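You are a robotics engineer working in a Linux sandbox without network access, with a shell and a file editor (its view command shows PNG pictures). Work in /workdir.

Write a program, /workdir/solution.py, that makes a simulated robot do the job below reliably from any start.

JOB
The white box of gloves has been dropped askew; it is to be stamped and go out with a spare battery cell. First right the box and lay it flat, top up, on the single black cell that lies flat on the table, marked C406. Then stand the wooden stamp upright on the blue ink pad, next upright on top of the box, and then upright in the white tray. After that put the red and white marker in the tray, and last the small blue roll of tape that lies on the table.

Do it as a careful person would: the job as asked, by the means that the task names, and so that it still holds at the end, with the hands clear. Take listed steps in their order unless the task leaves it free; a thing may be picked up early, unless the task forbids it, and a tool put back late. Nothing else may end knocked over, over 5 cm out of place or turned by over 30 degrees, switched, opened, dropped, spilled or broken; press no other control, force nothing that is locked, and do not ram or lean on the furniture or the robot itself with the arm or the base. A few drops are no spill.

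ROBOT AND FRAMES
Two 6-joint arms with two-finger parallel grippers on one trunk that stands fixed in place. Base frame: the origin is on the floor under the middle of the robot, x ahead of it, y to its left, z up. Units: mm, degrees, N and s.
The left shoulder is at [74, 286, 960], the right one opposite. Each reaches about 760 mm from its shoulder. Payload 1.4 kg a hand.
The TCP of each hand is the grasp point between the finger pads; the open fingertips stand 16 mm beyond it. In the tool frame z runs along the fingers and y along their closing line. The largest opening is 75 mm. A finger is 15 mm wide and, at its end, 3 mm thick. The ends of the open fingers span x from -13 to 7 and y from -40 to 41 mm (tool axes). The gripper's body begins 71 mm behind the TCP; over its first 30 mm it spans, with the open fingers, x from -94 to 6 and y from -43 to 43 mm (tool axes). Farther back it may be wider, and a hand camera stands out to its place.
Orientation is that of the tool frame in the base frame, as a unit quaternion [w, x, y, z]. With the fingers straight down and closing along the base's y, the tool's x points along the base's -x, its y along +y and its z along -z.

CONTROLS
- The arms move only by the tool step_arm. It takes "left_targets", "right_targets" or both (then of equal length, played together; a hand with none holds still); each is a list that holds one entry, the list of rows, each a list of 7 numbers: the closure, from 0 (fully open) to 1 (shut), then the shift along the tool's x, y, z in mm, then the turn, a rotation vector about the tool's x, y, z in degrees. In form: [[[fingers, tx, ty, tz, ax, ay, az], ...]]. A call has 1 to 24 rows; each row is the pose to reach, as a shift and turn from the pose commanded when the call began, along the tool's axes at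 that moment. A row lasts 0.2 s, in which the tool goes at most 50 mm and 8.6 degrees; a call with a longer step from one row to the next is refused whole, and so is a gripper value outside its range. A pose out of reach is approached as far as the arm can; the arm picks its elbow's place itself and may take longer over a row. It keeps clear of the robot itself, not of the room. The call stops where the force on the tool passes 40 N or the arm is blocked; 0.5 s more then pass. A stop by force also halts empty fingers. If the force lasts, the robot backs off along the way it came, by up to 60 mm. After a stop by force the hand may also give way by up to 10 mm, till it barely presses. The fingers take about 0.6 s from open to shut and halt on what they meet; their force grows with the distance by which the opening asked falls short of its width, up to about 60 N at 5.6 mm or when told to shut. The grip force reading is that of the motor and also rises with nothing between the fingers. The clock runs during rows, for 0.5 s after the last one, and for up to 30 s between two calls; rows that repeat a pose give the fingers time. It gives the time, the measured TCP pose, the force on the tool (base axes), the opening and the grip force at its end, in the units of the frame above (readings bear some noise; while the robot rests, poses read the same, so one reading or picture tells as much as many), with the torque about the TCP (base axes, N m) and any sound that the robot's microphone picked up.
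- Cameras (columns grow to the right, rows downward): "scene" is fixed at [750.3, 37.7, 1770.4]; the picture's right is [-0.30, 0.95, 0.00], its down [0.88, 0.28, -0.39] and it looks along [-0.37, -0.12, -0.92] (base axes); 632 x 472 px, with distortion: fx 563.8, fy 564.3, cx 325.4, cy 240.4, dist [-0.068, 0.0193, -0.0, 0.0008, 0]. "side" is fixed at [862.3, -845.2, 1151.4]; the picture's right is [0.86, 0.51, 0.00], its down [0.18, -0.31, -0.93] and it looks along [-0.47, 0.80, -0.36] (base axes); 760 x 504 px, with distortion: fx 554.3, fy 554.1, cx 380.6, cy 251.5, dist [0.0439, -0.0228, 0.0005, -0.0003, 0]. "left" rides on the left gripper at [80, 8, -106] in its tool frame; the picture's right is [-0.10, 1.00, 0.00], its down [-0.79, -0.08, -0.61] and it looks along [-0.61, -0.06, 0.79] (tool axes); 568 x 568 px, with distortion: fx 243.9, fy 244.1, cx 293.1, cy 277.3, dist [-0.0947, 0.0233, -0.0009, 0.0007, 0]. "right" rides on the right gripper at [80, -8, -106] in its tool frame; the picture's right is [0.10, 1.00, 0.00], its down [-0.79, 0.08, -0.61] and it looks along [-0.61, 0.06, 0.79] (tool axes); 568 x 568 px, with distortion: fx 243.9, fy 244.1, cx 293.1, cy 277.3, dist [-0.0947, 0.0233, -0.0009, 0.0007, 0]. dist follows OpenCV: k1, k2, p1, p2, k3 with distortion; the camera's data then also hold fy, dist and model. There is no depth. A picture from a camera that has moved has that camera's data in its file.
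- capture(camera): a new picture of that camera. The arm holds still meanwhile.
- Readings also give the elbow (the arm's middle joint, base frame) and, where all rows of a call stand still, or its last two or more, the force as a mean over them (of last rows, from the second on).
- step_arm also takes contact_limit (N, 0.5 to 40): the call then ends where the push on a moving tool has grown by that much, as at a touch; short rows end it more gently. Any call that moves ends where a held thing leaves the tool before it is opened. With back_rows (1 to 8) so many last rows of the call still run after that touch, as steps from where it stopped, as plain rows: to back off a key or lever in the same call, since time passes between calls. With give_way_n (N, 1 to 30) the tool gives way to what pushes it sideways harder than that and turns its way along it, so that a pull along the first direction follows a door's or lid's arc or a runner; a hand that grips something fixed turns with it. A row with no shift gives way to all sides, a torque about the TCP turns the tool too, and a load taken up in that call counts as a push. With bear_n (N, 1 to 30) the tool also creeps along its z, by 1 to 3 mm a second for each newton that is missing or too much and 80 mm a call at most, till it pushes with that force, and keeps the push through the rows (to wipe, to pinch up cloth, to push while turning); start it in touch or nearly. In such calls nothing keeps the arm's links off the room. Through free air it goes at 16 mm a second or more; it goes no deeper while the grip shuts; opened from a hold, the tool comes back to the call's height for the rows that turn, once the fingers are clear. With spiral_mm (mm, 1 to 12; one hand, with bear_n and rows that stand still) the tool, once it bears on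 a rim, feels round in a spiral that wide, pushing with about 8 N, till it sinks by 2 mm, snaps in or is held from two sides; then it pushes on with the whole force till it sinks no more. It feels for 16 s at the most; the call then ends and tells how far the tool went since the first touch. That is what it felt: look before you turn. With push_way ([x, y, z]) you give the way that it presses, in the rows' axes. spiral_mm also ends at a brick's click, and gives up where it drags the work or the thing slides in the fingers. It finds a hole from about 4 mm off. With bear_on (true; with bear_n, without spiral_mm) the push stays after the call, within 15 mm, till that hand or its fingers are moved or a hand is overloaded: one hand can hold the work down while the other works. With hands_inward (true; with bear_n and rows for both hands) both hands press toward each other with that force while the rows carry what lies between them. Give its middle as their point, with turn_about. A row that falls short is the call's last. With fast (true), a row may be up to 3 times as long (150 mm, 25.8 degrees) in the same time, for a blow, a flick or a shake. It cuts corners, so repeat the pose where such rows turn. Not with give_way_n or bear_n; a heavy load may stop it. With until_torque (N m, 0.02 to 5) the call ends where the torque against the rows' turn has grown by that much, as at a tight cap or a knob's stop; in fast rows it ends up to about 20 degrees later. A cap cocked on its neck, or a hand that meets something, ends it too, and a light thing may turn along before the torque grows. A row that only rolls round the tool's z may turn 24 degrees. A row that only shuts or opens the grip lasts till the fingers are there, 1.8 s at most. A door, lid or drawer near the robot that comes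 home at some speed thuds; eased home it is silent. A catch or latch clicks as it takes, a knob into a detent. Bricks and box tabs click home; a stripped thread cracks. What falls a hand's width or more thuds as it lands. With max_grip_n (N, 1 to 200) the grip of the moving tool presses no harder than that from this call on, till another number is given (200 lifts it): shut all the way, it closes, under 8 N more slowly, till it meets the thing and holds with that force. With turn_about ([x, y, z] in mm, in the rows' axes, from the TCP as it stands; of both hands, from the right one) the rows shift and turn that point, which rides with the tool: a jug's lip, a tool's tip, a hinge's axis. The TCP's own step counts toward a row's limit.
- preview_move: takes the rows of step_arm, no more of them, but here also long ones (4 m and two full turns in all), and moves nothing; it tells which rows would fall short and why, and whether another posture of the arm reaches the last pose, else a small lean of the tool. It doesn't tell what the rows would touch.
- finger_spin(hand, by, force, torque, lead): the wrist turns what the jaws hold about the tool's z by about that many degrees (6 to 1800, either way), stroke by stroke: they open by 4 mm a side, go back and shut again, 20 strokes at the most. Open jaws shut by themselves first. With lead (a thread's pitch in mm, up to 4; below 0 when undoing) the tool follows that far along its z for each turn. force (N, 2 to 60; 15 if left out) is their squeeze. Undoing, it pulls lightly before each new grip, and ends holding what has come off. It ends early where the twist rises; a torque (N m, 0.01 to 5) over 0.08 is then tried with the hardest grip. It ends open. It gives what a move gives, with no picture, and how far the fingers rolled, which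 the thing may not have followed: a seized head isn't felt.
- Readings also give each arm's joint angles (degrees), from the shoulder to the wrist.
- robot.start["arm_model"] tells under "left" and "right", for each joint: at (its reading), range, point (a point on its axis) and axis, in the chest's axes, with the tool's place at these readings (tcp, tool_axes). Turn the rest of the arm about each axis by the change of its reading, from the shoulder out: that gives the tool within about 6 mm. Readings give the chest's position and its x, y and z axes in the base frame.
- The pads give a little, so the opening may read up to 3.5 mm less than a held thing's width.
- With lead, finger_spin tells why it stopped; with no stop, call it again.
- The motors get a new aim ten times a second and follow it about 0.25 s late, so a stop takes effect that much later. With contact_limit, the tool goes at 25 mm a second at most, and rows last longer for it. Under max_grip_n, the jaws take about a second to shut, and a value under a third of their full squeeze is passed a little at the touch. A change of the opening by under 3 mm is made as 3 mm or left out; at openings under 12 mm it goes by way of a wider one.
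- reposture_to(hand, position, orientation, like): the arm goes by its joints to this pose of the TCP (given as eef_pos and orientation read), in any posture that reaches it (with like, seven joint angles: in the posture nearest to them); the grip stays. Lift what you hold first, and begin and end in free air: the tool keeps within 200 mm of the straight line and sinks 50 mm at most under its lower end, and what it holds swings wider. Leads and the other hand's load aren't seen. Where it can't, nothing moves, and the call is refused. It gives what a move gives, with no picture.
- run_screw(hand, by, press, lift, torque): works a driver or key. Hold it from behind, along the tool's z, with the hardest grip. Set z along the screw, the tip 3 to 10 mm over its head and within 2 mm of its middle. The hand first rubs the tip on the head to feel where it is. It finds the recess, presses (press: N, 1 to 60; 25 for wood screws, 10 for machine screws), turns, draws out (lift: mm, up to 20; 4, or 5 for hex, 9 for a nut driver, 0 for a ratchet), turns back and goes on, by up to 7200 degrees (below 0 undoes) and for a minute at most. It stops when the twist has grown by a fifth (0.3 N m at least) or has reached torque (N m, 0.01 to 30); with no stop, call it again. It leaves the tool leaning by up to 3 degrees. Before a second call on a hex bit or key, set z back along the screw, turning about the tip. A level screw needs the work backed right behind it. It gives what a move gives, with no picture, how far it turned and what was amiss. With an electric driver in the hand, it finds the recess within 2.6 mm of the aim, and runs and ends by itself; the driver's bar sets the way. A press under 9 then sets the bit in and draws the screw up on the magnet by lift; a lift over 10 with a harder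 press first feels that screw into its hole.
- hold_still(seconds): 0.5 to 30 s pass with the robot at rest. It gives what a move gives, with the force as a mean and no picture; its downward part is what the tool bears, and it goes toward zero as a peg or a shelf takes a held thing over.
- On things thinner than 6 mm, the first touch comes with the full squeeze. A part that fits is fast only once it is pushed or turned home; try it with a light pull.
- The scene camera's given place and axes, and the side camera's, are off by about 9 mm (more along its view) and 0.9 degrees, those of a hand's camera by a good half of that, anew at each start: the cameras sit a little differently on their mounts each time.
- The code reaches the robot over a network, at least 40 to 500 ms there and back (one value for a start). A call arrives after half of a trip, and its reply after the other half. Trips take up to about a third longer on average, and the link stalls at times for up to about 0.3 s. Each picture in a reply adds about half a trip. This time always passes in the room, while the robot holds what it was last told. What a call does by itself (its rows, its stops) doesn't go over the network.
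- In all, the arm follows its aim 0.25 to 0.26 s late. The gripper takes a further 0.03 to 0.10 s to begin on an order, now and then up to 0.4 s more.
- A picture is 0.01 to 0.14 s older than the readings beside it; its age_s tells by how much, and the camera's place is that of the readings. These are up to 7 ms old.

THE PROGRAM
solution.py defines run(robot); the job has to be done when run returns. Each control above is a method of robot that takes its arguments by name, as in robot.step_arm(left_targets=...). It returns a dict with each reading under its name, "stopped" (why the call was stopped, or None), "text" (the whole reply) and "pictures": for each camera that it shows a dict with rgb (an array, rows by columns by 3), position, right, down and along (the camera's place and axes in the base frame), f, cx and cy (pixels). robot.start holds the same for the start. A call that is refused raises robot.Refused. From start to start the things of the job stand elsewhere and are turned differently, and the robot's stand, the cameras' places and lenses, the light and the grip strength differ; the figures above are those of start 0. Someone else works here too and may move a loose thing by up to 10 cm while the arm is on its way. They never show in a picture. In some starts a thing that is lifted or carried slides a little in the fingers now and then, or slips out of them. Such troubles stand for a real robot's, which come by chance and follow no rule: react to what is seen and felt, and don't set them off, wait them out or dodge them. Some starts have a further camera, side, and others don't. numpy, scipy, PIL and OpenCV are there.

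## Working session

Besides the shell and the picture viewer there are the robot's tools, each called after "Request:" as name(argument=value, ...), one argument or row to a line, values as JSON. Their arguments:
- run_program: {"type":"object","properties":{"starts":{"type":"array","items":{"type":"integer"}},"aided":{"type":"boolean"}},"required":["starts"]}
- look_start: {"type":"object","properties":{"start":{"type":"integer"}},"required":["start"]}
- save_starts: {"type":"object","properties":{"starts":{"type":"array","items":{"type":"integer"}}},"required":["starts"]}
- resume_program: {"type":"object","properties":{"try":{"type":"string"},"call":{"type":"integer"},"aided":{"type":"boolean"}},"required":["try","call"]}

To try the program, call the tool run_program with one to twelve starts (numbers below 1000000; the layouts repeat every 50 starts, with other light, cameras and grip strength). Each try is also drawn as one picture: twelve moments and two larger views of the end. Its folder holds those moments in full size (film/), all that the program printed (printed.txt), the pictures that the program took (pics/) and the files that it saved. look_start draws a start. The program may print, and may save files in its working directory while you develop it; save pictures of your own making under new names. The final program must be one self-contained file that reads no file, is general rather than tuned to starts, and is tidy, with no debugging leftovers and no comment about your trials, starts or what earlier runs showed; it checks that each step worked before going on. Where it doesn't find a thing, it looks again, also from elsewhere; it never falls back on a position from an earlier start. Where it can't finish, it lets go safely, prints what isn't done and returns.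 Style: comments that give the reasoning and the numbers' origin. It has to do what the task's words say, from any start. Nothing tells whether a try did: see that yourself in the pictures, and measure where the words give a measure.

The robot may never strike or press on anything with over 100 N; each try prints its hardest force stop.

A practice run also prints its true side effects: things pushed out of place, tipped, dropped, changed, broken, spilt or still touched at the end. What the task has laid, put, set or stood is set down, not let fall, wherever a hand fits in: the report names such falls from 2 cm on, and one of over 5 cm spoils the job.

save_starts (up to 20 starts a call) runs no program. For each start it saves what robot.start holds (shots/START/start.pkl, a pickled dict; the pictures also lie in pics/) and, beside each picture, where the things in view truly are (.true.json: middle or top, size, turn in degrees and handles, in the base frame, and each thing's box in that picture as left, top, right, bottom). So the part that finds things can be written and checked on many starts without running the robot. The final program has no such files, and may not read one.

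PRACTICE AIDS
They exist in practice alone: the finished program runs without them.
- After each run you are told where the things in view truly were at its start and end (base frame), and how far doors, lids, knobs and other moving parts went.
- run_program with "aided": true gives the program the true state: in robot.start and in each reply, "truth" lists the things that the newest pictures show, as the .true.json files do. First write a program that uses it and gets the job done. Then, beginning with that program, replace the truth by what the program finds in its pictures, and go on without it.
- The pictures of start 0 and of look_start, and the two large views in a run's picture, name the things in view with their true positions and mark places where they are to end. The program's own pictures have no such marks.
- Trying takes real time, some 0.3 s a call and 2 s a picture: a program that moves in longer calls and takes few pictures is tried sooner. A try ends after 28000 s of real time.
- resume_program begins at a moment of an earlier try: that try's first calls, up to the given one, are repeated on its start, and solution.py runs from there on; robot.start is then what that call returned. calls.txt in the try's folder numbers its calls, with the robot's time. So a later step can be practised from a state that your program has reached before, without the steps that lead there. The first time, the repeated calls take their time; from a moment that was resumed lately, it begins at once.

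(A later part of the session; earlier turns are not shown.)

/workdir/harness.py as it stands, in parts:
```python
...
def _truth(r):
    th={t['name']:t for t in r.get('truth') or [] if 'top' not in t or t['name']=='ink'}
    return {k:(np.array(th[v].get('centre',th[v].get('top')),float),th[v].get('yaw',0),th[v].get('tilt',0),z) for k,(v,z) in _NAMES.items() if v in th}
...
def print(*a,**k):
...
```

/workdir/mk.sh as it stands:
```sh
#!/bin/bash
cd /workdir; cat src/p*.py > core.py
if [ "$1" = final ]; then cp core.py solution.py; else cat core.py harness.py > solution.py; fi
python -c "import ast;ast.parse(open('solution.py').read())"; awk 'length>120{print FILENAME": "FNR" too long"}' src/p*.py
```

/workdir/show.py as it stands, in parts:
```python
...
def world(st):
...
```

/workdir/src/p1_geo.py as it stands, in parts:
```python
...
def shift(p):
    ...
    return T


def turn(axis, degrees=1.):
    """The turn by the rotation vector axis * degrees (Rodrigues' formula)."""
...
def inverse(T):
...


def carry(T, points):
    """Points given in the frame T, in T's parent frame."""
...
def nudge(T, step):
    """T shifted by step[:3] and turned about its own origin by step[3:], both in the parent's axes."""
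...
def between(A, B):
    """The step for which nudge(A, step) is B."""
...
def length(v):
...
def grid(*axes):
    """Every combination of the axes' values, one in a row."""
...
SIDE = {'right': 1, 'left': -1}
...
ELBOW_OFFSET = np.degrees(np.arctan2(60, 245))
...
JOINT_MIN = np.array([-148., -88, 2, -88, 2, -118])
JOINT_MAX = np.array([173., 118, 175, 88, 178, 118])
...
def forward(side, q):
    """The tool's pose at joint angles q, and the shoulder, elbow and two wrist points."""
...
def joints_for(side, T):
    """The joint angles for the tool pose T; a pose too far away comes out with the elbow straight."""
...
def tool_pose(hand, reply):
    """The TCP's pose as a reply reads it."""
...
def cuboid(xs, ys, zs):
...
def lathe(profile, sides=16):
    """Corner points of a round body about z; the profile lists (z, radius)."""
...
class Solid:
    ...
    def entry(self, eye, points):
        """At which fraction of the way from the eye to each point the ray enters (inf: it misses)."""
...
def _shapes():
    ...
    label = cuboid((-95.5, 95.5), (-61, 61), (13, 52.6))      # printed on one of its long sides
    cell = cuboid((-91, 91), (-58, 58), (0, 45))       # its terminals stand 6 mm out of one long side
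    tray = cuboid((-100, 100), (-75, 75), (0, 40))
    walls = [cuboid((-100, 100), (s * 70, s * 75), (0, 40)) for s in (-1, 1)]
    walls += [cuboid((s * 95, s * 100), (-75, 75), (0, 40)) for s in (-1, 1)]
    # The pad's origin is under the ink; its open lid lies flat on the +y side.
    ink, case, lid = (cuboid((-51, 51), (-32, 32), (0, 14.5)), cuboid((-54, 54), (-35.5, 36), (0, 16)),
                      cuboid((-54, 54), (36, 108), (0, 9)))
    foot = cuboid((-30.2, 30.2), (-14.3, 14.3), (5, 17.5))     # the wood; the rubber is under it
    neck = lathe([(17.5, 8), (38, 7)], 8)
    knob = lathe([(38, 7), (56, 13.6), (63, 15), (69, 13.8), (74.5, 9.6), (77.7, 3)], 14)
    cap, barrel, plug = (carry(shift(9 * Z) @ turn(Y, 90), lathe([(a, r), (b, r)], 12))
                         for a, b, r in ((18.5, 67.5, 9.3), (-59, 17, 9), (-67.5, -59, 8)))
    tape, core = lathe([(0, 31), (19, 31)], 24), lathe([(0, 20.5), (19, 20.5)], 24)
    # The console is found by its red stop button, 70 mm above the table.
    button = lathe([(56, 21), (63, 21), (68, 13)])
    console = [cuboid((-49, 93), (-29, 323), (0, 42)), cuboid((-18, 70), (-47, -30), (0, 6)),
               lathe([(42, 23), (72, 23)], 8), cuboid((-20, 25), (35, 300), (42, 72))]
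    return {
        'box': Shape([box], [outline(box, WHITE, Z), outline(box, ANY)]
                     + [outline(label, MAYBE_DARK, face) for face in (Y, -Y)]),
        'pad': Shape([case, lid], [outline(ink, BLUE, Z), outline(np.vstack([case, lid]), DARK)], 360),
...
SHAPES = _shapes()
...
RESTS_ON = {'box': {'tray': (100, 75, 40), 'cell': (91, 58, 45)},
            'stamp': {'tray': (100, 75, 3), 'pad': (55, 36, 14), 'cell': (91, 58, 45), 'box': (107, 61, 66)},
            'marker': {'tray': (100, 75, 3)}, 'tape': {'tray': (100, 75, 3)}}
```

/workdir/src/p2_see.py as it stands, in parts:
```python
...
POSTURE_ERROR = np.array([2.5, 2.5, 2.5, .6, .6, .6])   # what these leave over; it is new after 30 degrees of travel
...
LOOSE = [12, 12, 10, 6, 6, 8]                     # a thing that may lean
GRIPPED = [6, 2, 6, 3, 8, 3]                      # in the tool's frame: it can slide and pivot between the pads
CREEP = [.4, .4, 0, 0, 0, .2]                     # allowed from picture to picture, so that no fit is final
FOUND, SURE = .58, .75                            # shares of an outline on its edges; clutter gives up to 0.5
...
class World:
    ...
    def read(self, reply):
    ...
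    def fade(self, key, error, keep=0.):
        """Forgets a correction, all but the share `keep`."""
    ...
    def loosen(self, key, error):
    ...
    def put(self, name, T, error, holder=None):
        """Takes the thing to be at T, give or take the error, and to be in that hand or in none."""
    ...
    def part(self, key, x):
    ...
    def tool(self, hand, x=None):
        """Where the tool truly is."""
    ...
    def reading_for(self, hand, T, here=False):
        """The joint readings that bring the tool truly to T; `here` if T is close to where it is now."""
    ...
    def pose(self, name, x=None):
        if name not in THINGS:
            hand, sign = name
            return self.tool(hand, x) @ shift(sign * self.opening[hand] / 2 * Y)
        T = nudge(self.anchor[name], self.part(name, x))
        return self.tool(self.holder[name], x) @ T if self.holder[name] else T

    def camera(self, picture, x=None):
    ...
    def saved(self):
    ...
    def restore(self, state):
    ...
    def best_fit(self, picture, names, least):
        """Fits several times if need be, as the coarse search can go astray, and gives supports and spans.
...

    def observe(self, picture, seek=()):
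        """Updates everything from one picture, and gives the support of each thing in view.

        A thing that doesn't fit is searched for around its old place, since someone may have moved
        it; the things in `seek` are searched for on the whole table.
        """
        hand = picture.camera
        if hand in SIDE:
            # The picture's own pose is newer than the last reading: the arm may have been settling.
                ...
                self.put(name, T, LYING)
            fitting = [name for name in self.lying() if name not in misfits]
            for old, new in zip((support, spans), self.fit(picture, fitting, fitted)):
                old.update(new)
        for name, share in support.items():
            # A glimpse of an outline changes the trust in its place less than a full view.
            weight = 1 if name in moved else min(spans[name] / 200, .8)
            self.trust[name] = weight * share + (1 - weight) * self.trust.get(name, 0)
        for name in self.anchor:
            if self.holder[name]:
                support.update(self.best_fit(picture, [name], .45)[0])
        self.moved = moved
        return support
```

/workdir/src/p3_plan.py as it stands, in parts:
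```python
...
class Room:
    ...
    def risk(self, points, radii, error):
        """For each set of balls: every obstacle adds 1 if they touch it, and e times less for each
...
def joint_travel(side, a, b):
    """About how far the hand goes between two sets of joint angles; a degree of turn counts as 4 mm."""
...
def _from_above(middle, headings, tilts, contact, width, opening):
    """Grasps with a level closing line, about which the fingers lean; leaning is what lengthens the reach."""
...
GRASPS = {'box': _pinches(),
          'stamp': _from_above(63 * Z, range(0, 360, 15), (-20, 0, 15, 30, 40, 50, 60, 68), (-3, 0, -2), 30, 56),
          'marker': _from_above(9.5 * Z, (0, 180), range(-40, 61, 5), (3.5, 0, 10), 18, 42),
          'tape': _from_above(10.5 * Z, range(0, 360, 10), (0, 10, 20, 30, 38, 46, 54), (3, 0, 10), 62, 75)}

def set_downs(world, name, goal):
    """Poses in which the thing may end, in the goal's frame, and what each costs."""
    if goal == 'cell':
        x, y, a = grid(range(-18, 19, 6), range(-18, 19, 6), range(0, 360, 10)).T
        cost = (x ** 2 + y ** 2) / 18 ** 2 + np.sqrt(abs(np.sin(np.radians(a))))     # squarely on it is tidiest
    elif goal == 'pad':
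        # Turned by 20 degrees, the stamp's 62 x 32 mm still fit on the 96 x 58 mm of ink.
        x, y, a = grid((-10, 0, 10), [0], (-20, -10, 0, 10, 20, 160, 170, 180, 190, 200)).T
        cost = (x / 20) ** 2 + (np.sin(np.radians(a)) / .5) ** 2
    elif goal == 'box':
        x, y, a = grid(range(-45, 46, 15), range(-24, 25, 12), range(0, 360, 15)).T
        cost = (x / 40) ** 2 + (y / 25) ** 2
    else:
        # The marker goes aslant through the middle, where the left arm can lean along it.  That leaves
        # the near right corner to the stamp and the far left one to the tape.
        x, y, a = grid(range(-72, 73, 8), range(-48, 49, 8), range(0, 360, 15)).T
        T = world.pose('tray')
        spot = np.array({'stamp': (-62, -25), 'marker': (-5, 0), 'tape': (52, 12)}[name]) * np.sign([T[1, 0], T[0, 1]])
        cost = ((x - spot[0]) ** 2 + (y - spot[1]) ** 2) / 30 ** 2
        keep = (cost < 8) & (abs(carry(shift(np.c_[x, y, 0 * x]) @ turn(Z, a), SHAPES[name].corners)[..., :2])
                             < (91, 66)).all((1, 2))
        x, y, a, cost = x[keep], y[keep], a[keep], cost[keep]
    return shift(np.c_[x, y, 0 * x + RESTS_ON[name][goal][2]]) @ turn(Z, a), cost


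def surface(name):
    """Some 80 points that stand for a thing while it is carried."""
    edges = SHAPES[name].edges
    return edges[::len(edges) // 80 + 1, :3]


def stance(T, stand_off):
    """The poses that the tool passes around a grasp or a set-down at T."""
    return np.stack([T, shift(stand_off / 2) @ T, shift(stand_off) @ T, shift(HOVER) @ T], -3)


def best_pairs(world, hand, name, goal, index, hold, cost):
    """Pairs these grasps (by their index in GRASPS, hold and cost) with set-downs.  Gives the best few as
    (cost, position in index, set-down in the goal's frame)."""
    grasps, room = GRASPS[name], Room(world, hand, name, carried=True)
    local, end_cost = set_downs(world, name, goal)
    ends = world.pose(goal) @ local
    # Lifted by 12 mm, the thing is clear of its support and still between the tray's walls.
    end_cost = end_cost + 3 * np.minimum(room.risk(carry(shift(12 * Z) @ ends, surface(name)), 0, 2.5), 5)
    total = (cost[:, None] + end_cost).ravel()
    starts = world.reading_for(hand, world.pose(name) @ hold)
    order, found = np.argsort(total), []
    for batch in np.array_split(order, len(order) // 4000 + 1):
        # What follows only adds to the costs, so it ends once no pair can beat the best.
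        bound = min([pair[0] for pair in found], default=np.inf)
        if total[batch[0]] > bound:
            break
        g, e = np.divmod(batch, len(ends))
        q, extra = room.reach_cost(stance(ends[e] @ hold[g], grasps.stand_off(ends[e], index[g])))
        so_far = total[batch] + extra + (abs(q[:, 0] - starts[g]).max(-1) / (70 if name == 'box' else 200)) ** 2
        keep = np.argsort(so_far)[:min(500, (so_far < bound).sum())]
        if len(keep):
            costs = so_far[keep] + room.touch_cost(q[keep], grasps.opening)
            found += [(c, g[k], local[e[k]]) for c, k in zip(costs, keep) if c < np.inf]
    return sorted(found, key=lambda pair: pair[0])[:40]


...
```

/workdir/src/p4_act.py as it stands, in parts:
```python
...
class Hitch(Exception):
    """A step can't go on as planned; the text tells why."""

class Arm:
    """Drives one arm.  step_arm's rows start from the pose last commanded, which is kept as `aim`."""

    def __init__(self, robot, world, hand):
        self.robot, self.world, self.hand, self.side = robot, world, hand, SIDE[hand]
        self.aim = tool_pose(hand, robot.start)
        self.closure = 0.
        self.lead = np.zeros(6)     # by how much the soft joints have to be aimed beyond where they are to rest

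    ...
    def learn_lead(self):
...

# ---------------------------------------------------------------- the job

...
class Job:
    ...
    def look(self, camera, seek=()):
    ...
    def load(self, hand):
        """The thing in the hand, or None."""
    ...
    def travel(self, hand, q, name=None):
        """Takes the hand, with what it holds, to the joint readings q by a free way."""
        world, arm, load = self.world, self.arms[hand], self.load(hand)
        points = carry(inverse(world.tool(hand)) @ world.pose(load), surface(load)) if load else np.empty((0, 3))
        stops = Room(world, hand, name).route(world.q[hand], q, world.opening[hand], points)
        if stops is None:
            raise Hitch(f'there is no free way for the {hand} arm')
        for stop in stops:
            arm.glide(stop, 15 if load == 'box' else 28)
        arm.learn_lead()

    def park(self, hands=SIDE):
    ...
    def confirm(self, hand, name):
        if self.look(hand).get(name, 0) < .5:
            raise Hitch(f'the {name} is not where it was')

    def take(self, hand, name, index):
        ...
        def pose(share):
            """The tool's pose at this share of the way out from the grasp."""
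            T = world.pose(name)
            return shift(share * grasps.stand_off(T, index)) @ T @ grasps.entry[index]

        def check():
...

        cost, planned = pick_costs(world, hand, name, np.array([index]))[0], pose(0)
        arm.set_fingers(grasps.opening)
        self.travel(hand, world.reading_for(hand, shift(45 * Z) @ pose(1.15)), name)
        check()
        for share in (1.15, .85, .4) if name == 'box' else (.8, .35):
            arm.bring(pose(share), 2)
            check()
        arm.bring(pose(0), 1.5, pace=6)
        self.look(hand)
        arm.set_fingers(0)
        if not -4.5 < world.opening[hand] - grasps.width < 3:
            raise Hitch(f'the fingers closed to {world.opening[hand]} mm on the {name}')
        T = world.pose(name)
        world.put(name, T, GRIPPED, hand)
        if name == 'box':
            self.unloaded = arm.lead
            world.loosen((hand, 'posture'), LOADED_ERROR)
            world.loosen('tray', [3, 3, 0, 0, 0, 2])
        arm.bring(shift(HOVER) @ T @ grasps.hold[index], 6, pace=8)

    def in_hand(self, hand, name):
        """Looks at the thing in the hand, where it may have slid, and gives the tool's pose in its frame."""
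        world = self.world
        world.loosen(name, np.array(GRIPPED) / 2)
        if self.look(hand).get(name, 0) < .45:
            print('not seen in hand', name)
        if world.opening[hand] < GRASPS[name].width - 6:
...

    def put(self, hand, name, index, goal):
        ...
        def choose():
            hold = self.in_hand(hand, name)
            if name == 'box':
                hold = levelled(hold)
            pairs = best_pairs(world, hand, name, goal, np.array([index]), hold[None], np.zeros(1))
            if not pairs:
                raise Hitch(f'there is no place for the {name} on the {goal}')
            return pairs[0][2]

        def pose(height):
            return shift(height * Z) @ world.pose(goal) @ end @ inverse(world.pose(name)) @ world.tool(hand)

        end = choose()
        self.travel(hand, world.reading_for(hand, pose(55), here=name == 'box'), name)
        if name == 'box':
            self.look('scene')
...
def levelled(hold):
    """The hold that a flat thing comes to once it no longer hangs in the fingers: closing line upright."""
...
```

```bash
cd /workdir && python - <<'EOF'
p='src/p1_geo.py';s=open(p).read()
a=s.index('    foot = cuboid(');b=s.index('    tape, core = ')
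s=s[:a]+'''    foot = cuboid((-30.4, 30.4), (-14.2, 14.2), (6, 16))     # the wood less its rounded edges; the rubber is under it
    neck = lathe([(16, 8.4), (37, 6.8)], 12)
    knob = lathe([(37, 6.8), (55, 13.8), (60.5, 15.4), (69, 14.4), (74.5, 9), (78, 1.5)], 18)
    cap, barrel, plug = (carry(shift(8.8 * Z) @ turn(Y, 90), lathe([(a, r), (b, r)], 14))
                         for a, b, r in ((20, 66.8, 8.6), (-60.2, 18.7, 8.6), (-68.1, -60.2, 8.3)))
'''+s[b:]
open(p,'w').write(s)

p='src/p2_see.py';s=open(p).read()
s=s.replace('''        T = nudge(self.anchor[name], self.part(name, x))
        return self.tool(self.holder[name], x) @ T if self.holder[name] else T
''','''        if self.holder[name]:
            return self.tool(self.holder[name], x) @ nudge(np.eye(4), self.part(name, x)) @ self.anchor[name]
        return nudge(self.anchor[name], self.part(name, x))
''')
s=s.replace('''GRIPPED = [6, 2, 6, 3, 8, 3]                      # in the tool's frame: it can slide and pivot between the pads
''','''GRIPPED = [1.5, 1, 1.5, 2, 2, 1.5]                # in the tool's frame, just after the fingers have shut
SLID = np.array([6, 1.5, 6, 2, 8, 2])             # a thing can slide and pivot between the pads
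''')
s=s.replace('''        for name in self.anchor:
            if self.holder[name]:
                support.update(self.best_fit(picture, [name], .45)[0])
''','''        for name in self.anchor:
            if self.holder[name]:
                support[name] = self.follow(picture, name)
''')
s=s.replace('''    def observe(self, picture, seek=()):''','''    def follow(self, picture, name):
        """Fits a thing in a hand and gives its support.  It is taken to have slid only if that fits clearly better."""
        before, best = self.saved(), (-1, None)
        for share in (.05, 1, 2.5):
            self.restore(before)
            self.loosen(name, share * SLID)
            support = self.best_fit(picture, [name], .4)[0].get(name, 0)
            if support > best[0] + .15:
                best = support, self.saved()
            if best[0] > SURE:
                break
        self.restore(best[1])
        return best[0]

    def observe(self, picture, seek=()):''')
open(p,'w').write(s)

p='src/p3_plan.py';s=open(p).read()
a=s.index('        # The marker goes aslant');b=s.index('def stance(')
s=s[:a]+'''        x, y, a = grid(range(-72, 73, 8), range(-48, 49, 8), range(0, 360, 15)).T
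        T = world.pose('tray')
        berths = {key: np.array(spots) * np.sign([T[1, 0], T[0, 1]]) for key, (spots, _) in BERTHS.items()}
        cost = (length(np.c_[x, y] - berths[name].mean(0)) / 30) ** 2
        points = carry(shift(np.c_[x, y, 0 * x]) @ turn(Z, a), surface(name))[..., :2]
        for later in list(BERTHS)[list(BERTHS).index(name) + 1:]:
            gap = length(points[:, :, None] - berths[later]).min((1, 2)) - BERTHS[later][1]
            cost += 3 * np.exp(-np.maximum(gap, -6) / 6)
        keep = (cost < 14) & (abs(points) < (91, 66)).all((1, 2))
        x, y, a, cost = x[keep], y[keep], a[keep], cost[keep]
    return shift(np.c_[x, y, 0 * x + RESTS_ON[name][goal][2]]) @ turn(Z, a), cost


def surface(name):
    """Some 80 points that stand for a thing while it is carried."""
    edges = SHAPES[name].edges
    return edges[::len(edges) // 80 + 1, :3]


'''+s[b:]
s=s.replace('''def set_downs(''','''# Where things go in the tray, in the order in which they come: spots as (to the left, away from the robot),
# and the room wanted around them.  The marker lies aslant, so that the left arm can lean along it.
BERTHS = {'stamp': ([(-62, -28)], 0), 'marker': (np.linspace((35, -50), (-50, 50), 9), 18), 'tape': ([(52, 22)], 40)}


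def set_downs(''')
s=s.replace('''    # Lifted by 12 mm, the thing is clear of its support and still between the tray's walls.
    end_cost = end_cost + 3 * np.minimum(room.risk(carry(shift(12 * Z) @ ends, surface(name)), 0, 2.5), 5)
''','''    # The thing's lowest 9 mm are left out, as it is meant to touch its support.
    body = np.maximum(surface(name), [-np.inf, -np.inf, 9])
    end_cost = end_cost + 5 * np.minimum(room.risk(carry(ends, body), 0, 2.5), 8)
''')
s=s.replace("_from_above(9.5 * Z,","_from_above(9 * Z,").replace("(3.5, 0, 10), 18, 42)","(3.5, 0, 10), 17, 42)").replace("_from_above(63 * Z,","_from_above(62 * Z,").replace("(-3, 0, -2), 30, 56)","(-3, 0, -2), 31, 56)")
open(p,'w').write(s)

p='src/p4_act.py';s=open(p).read()
a=s.index('class Arm:');b=s.index('# ---------------------------------------------------------------- the job')
s=s[:a]+'''FRICTION = np.array([.25, .8, .25, .3, .3, .35])      # degrees by which each joint trails its aim, from the readings


class Arm:
    """Drives one arm.  step_arm's rows start from the pose last commanded, which is kept as `aim`."""

    def __init__(self, robot, world, hand):
        self.robot, self.world, self.hand, self.side = robot, world, hand, SIDE[hand]
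        self.aim = tool_pose(hand, robot.start)
        self.closure = 0.
        # The soft joints are aimed beyond where they are to rest: by `sag` against weight, by `drag` against friction.
        self.sag, self.drag = np.zeros(6), np.zeros(6)

    def send(self, poses):
        for first in range(0, len(poses), 24):
            steps = inverse(self.aim) @ poses[first:first + 24]
            turns = Rotation.from_matrix(steps[:, :3, :3]).as_rotvec(degrees=True)
            rows = np.c_[np.full(len(steps), self.closure), steps[:, :3, 3], turns]
            reply = self.robot.step_arm(**{self.hand + '_targets': [rows.tolist()]})
            self.world.read(reply)
            self.aim = poses[first + len(steps) - 1]
            if reply['stopped'] or 'out of reach' in reply['text']:
                self.aim, self.sag, self.drag = tool_pose(self.hand, reply), np.zeros(6), np.zeros(6)
                raise Hitch(f'the {self.hand} arm fell short: {reply["stopped"] or "out of reach"}')

    def glide(self, q, pace):
        """Goes straight through joint space to the readings q, at `pace` mm a row.  Gives the step by
        which the tool then misses them."""
        drag = FRICTION * np.clip((q - self.world.q[self.hand]) / .2, -1, 1)
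        start, self.drag = joints_for(self.side, self.aim) - self.drag + drag, drag
        start, end = np.clip([start, q + self.sag + drag], JOINT_MIN + [1, 1, ELBOW_OFFSET + 3, 1, 1, 1], JOINT_MAX - 1)
        rows = int(joint_travel(self.side, start, end) / pace) + 1
        # The last pose is repeated, so that the arm has settled when a picture follows.
        self.send(forward(self.side, np.vstack([np.linspace(start, end, rows + 1), end]))[0])
        return between(*forward(self.side, np.array([q, self.world.q[self.hand]]))[0])

    def learn_sag(self, q):
        """After a move to q through free air.  Of the first 0.4 degrees missed, some are only the joints' jerks."""
        miss = q - self.world.q[self.hand]
        self.sag = self.sag + miss - .5 * np.clip(miss, -.4, .4)

    def bring(self, T, within=2., pace=12, tries=4):
        """Brings the tool truly to the nearby pose T, through free air, correcting by the readings."""
        for _ in range(tries):
            q = self.world.reading_for(self.hand, T, here=True)
            miss = self.glide(q, pace)
            self.learn_sag(q)
            if length(miss[:3]) < within and length(miss[3:]) < within:
                break

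    def relax(self):
        """Aims the arm where it is, so that it neither presses nor springs when the fingers move."""
        self.glide(self.world.q[self.hand], 6)

    def touch_down(self, T):
        """Lowers the tool past T, where its load should touch, till the readings show that it is held up.
        In free air they keep within 3 mm; 7 mm of overtravel make about 3 N."""
        for depth in (7, 13, 19, 25):
            if self.glide(self.world.reading_for(self.hand, shift(-depth * Z) @ T, here=True), 4)[2] > 4:
                break
        self.relax()

    def set_fingers(self, opening):
        self.closure = 1 - opening / 75
        self.send(np.array([self.aim] * 2))


'''+s[b:]
s=s.replace("        arm.learn_lead()\n","        arm.learn_sag(q)\n")
s=s.replace('''        arm.bring(pose(0), 1.5, pace=6)
        self.look(hand)
        arm.set_fingers(0)
''','''        free = arm.sag
        arm.bring(pose(0), 2, pace=6, tries=2)
        arm.sag = free
        arm.relax()
        self.look(hand)
        # Shutting the fingers centres the thing between them and squares it; the rest of the miss stays.
        T = world.pose(name)
        miss = between(inverse(grasps.entry[index]), inverse(world.tool(hand)) @ T) * [1, 0, 1, 0, 1, 0]
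        arm.set_fingers(0)
''').replace('''        T = world.pose(name)
        world.put(name, T, GRIPPED, hand)
''','''        world.put(name, world.tool(hand) @ nudge(inverse(grasps.hold[index]), miss), GRIPPED, hand)
''').replace("self.unloaded = arm.lead","self.unloaded = arm.sag")
s=s.replace('''        world.loosen(name, np.array(GRIPPED) / 2)
''','')
a=s.index("        self.in_hand(hand, name)\n        arm.bring(pose(18)");b=s.index("        self.look(hand)\n        T = world.pose(name)\n        arm.set_fingers(grasps.opening)")
s=s[:a]+'''        self.in_hand(hand, name)
        arm.bring(pose(22), 3, pace=8)
        self.in_hand(hand, name)
        arm.bring(pose(10), 2, pace=8, tries=2)
        if name == 'box':
            # Aimed as if it were empty, the arm sinks under the box till the cell bears it.
            arm.sag = self.unloaded
            world.fade((hand, 'posture'), POSTURE_ERROR)
            hold = levelled(inverse(world.pose(name)) @ world.tool(hand))
            arm.glide(world.reading_for(hand, shift(-3 * Z) @ world.pose(goal) @ end @ hold), 4)
            arm.relax()
        else:
            arm.touch_down(pose(0))
'''+s[b:]
open(p,'w').write(s)
s=open('harness.py').read()
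s=s.replace('''    th={t['name']:t for t in r.get('truth') or [] if 'top' not in t or t['name']=='ink'}''','''    th={t['name']:t for t in r.get('truth') or [] if ('top' not in t or t['name']=='ink') and not (t['name']=='battery cell' and t['centre'][2]>750)}''')
open('harness.py','w').write(s)
EOF
./mk.sh; python - <<'EOF'
import json,glob
for s in (5,30,1):
  for f in glob.glob(f'/workdir/shots/{s}/pics/*.true.json'):
    for t in json.load(open(f))['things']:
        if 'cell' in t['name']: print(s,f[-16:],t['name'],t.get('centre'),t.get('size'),t.get('yaw'))
EOF
```

```text
5 0_side.true.json battery cell [570.0, -237.0, 742.0] [182.0, 122.0, 45.0] -168.0
5 _scene.true.json battery cell [570.0, -237.0, 742.0] [182.0, 122.0, 45.0] -168.0
5 _right.true.json battery cell [570.0, -237.0, 742.0] [182.0, 122.0, 45.0] -168.0
5 0_left.true.json battery cell [570.0, -237.0, 742.0] [182.0, 122.0, 45.0] -168.0
30 0_side.true.json battery cell [676.0, -189.0, 742.0] [182.0, 122.0, 45.0] -76.0
30 _scene.true.json battery cell [676.0, -189.0, 742.0] [182.0, 122.0, 45.0] -76.0
30 _right.true.json battery cell [676.0, -189.0, 742.0] [182.0, 122.0, 45.0] -76.0
30 0_left.true.json battery cell [676.0, -189.0, 742.0] [182.0, 122.0, 45.0] -76.0
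1 0_side.true.json battery cell [633.0, -285.0, 742.0] [182.0, 122.0, 45.0] -159.0
1 _scene.true.json battery cell [633.0, -285.0, 742.0] [182.0, 122.0, 45.0] -159.0
1 _right.true.json battery cell [633.0, -285.0, 742.0] [182.0, 122.0, 45.0] -159.0
1 0_left.true.json battery cell [633.0, -285.0, 742.0] [182.0, 122.0, 45.0] -159.0
```

```bash
cd /workdir && ls && wc -l src/*.py harness.py && cat mk.sh && cat src/p4_act.py
```

```text
cal.py
core.py
crops.py
dev.py
e1.py
e2.py
e3.py
e4.py
e5.py
e6.py
fing.pkl
fing.py
fit0.pkl
fit0.py
fit1.py
fit2.py
fit3.py
fr.py
harness.py
kin.py
lib0.py
mk.sh
mont.py
o1.txt
o2.txt
ob.py
pics
prof.py
runs
shape_obs.pkl
shots
show.py
solution.py
src
st1.py
st2.py
st3.py
start0
summ.py
sweep.pkl
sweep.py
t1.py
t10.py
t11.py
t12.py
t2.py
t3.py
t4.py
t5.py
t6.py
t7.py
t8.py
t9.py
top.py
tr.py
unwarp.py
v
vis0.py
zoom.py
  297 src/p1_geo.py
  480 src/p2_see.py
  266 src/p3_plan.py
  275 src/p4_act.py
   65 harness.py
 1383 total
#!/bin/bash
cd /workdir; cat src/p*.py > core.py
if [ "$1" = final ]; then cp core.py solution.py; else cat core.py harness.py > solution.py; fi
python -c "import ast;ast.parse(open('solution.py').read())"; awk 'length>120{print FILENAME": "FNR" too long"}' src/p*.py


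# ---------------------------------------------------------------- moving

class Hitch(Exception):
    """A step can't go on as planned; the text tells why."""


FRICTION = np.array([.25, .8, .25, .3, .3, .35])      # degrees by which each joint trails its aim, from the readings


class Arm:
    """Drives one arm.  step_arm's rows start from the pose last commanded, which is kept as `aim`."""

    def __init__(self, robot, world, hand):
        self.robot, self.world, self.hand, self.side = robot, world, hand, SIDE[hand]
        self.aim = tool_pose(hand, robot.start)
        self.closure = 0.
        # The soft joints are aimed beyond where they are to rest: by `sag` against weight, by `drag` against friction.
        self.sag, self.drag = np.zeros(6), np.zeros(6)

    def send(self, poses):
        for first in range(0, len(poses), 24):
            steps = inverse(self.aim) @ poses[first:first + 24]
            turns = Rotation.from_matrix(steps[:, :3, :3]).as_rotvec(degrees=True)
            rows = np.c_[np.full(len(steps), self.closure), steps[:, :3, 3], turns]
            reply = self.robot.step_arm(**{self.hand + '_targets': [rows.tolist()]})
            self.world.read(reply)
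            self.aim = poses[first + len(steps) - 1]
            if reply['stopped'] or 'out of reach' in reply['text']:
                self.aim, self.sag, self.drag = tool_pose(self.hand, reply), np.zeros(6), np.zeros(6)
                raise Hitch(f'the {self.hand} arm fell short: {reply["stopped"] or "out of reach"}')

    def glide(self, q, pace):
        """Goes straight through joint space to the readings q, at `pace` mm a row.  Gives the step by
        which the tool then misses them."""
        drag = FRICTION * np.clip((q - self.world.q[self.hand]) / .2, -1, 1)
        start, self.drag = joints_for(self.side, self.aim) - self.drag + drag, drag
        start, end = np.clip([start, q + self.sag + drag], JOINT_MIN + [1, 1, ELBOW_OFFSET + 3, 1, 1, 1], JOINT_MAX - 1)
        rows = int(joint_travel(self.side, start, end) / pace) + 1
        # The last pose is repeated, so that the arm has settled when a picture follows.
        self.send(forward(self.side, np.vstack([np.linspace(start, end, rows + 1), end]))[0])
        return between(*forward(self.side, np.array([q, self.world.q[self.hand]]))[0])

    def learn_sag(self, q):
        """After a move to q through free air.  Of the first 0.4 degrees missed, some are only the joints' jerks."""
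        miss = q - self.world.q[self.hand]
        self.sag = self.sag + miss - .5 * np.clip(miss, -.4, .4)

    def bring(self, T, within=2., pace=12, tries=4):
        """Brings the tool truly to the nearby pose T, through free air, correcting by the readings."""
        for _ in range(tries):
            q = self.world.reading_for(self.hand, T, here=True)
            miss = self.glide(q, pace)
            self.learn_sag(q)
            if length(miss[:3]) < within and length(miss[3:]) < within:
                break

    def relax(self):
        """Aims the arm where it is, so that it neither presses nor springs when the fingers move."""
        self.glide(self.world.q[self.hand], 6)

    def touch_down(self, T):
        """Lowers the tool past T, where its load should touch, till the readings show that it is held up.
        In free air they keep within 3 mm; 7 mm of overtravel make about 3 N."""
        for depth in (7, 13, 19, 25):
            if self.glide(self.world.reading_for(self.hand, shift(-depth * Z) @ T, here=True), 4)[2] > 4:
                break
        self.relax()

    def set_fingers(self, opening):
        self.closure = 1 - opening / 75
        self.send(np.array([self.aim] * 2))


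# ---------------------------------------------------------------- the job

STEPS = [('box', 'cell'), ('stamp', 'pad'), ('stamp', 'box'), ('stamp', 'tray'), ('marker', 'tray'), ('tape', 'tray')]
PARKED = np.array([-60., 20, 80, 80, 90, 0])      # high and out to the arm's own side, fingers down
# Joint readings from which a hand's camera overlooks the table.  They differ in every wrist joint,
# which tells these joints' errors apart.
LOOKOUTS = np.array([[5., 8, 85, 70, 90, 0], [25, 25, 78, 55, 72, -20], [35, 22, 80, 58, 112, 25]])


class Job:
    def __init__(self, robot):
        self.robot, self.world = robot, World(robot.start)
        self.arms = {hand: Arm(robot, self.world, hand) for hand in SIDE}

    def look(self, camera, seek=()):
        picture = Picture(camera, self.robot.capture(camera=camera)['pictures'][camera])
        return self.world.observe(picture, seek)

    def load(self, hand):
        """The thing in the hand, or None."""
        return next((name for name, holder in self.world.holder.items() if holder == hand), None)

    def travel(self, hand, q, name=None):
        """Takes the hand, with what it holds, to the joint readings q by a free way."""
        world, arm, load = self.world, self.arms[hand], self.load(hand)
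        points = carry(inverse(world.tool(hand)) @ world.pose(load), surface(load)) if load else np.empty((0, 3))
        stops = Room(world, hand, name).route(world.q[hand], q, world.opening[hand], points)
        if stops is None:
            raise Hitch(f'there is no free way for the {hand} arm')
        for stop in stops:
            arm.glide(stop, 15 if load == 'box' else 28)
        arm.learn_sag(q)

    def park(self, hands=SIDE):
        for hand in hands:
            if abs(self.world.q[hand] - PARKED).max() > 8:
                self.travel(hand, PARKED)

    def doubted(self):
        return [name for name in THINGS if self.world.trust.get(name, 0) < .65]

    def survey(self):
        """Finds the things with the arms out of the scene camera's way."""
        self.park()
        self.look('scene', self.doubted())

    def look_around(self):
        """Looks over the table with each hand's camera, which also shows the errors of the arms' readings."""
        for hand in SIDE:
            for q in LOOKOUTS:
                self.travel(hand, q)
                self.look(hand, self.doubted())
            self.park()

    def confirm(self, hand, name):
        if self.look(hand).get(name, 0) < .5:
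            raise Hitch(f'the {name} is not where it was')

    def take(self, hand, name, index):
        world, arm, grasps = self.world, self.arms[hand], GRASPS[name]

        def pose(share):
            """The tool's pose at this share of the way out from the grasp."""
            T = world.pose(name)
            return shift(share * grasps.stand_off(T, index)) @ T @ grasps.entry[index]

        def check():
            self.confirm(hand, name)
            strayed = length((pose(0) - planned)[:3, 3])
            if strayed > 25 or pick_costs(world, hand, name, np.array([index]))[0] > cost + 3:
                raise Hitch(f'things have shifted around the {name}')

        cost, planned = pick_costs(world, hand, name, np.array([index]))[0], pose(0)
        arm.set_fingers(grasps.opening)
        self.travel(hand, world.reading_for(hand, shift(45 * Z) @ pose(1.15)), name)
        check()
        for share in (1.15, .85, .4) if name == 'box' else (.8, .35):
            arm.bring(pose(share), 2)
            check()
        free = arm.sag
        arm.bring(pose(0), 2, pace=6, tries=2)
        arm.sag = free
        arm.relax()
        self.look(hand)
        # Shutting the fingers centres the thing between them and squares it; the rest of the miss stays.
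        T = world.pose(name)
        miss = between(inverse(grasps.entry[index]), inverse(world.tool(hand)) @ T) * [1, 0, 1, 0, 1, 0]
        arm.set_fingers(0)
        if not -4.5 < world.opening[hand] - grasps.width < 3:
            raise Hitch(f'the fingers closed to {world.opening[hand]} mm on the {name}')
        world.put(name, world.tool(hand) @ nudge(inverse(grasps.hold[index]), miss), GRIPPED, hand)
        if name == 'box':
            self.unloaded = arm.sag
            world.loosen((hand, 'posture'), LOADED_ERROR)
            world.loosen('tray', [3, 3, 0, 0, 0, 2])
        arm.bring(shift(HOVER) @ T @ grasps.hold[index], 6, pace=8)

    def in_hand(self, hand, name):
        """Looks at the thing in the hand, where it may have slid, and gives the tool's pose in its frame."""
        world = self.world
        if self.look(hand).get(name, 0) < .45:
            print('not seen in hand', name)
        if world.opening[hand] < GRASPS[name].width - 6:
            raise Hitch(f'the {name} has slipped out')
        return inverse(world.pose(name)) @ world.tool(hand)

    def put(self, hand, name, index, goal):
        world, arm, grasps = self.world, self.arms[hand], GRASPS[name]

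        def choose():
            hold = self.in_hand(hand, name)
            if name == 'box':
                hold = levelled(hold)
            pairs = best_pairs(world, hand, name, goal, np.array([index]), hold[None], np.zeros(1))
            if not pairs:
                raise Hitch(f'there is no place for the {name} on the {goal}')
            return pairs[0][2]

        def pose(height):
            return shift(height * Z) @ world.pose(goal) @ end @ inverse(world.pose(name)) @ world.tool(hand)

        end = choose()
        self.travel(hand, world.reading_for(hand, pose(55), here=name == 'box'), name)
        if name == 'box':
            self.look('scene')
        end = choose()
        arm.bring(pose(45), 5)
        self.in_hand(hand, name)
        arm.bring(pose(22), 3, pace=8)
        self.in_hand(hand, name)
        arm.bring(pose(10), 2, pace=8, tries=2)
        if name == 'box':
            # Aimed as if it were empty, the arm sinks under the box till the cell bears it.
            arm.sag = self.unloaded
            world.fade((hand, 'posture'), POSTURE_ERROR)
            hold = levelled(inverse(world.pose(name)) @ world.tool(hand))
            arm.glide(world.reading_for(hand, shift(-3 * Z) @ world.pose(goal) @ end @ hold), 4)
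            arm.relax()
        else:
            arm.touch_down(pose(0))
        self.look(hand)
        T = world.pose(name)
        arm.set_fingers(grasps.opening)
        world.put(name, settled(T, world.pose(goal)[2, 3] + RESTS_ON[name][goal][2]), [4, 4, 1, .5, .5, 3])
        start = world.tool(hand)
        arm.bring(shift(1.15 * grasps.stand_off(world.pose(name), index)) @ start, 8, pace=8)
        self.confirm(hand, name)

    def is_on(self, name, goal):
        local = inverse(self.world.pose(goal)) @ self.world.pose(name)
        half_x, half_y = {'cell': (35, 30), 'pad': (25, 16), 'box': (75, 40), 'tray': (88, 63)}[goal]
        return (abs(local[:3, 3] - [0, 0, RESTS_ON[name][goal][2]]) < (half_x, half_y, 7)).all() and lean(local) < 8

    def carry_out(self, name, goal):
        """Brings the thing to its goal; True once it is seen there."""
        for _ in range(4):
            try:
                option = plan(self.world, name, goal)
                if option is None:
                    raise Hitch(f'no grasp of the {name} leads to the {goal}')
                _, hand, index, _ = option
                self.park([other for other in SIDE if other != hand])
                self.take(hand, name, index)
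                self.put(hand, name, index, goal)
                if self.is_on(name, goal):
                    return True
                raise Hitch(f'the {name} is not properly on the {goal}')
            except Hitch as hitch:
                print(f'Trying again: {hitch}.')
                for hand, arm in self.arms.items():
                    if self.load(hand):
                        self.world.put(name, settled(self.world.pose(name), TABLE_Z), LYING)
                        self.world.trust[name] = 0
                    arm.set_fingers(75)
                self.survey()
        return False


def levelled(hold):
    """The hold that a flat thing comes to once it no longer hangs in the fingers: closing line upright."""
    up = hold[:3, 1] * np.sign(hold[2, 1])
    T = nudge(hold, np.r_[0, 0, 0, np.degrees(np.cross(up, Z))])
    T[2, 3] = 33
    return T


def settled(T, height):
    """The pose in which a thing comes to stand if it is let go at T, nearly upright, on a level surface."""
    return shift(np.r_[T[:2, 3], height]) @ turn(Z, heading(T))


def run(robot):
    job = Job(robot)
    job.survey()
    job.look_around()
    for name, goal in STEPS:
        if not job.carry_out(name, goal):
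            print(f'Not done: the {name} on the {goal}, and the steps after it.')
            break
    job.park()
```

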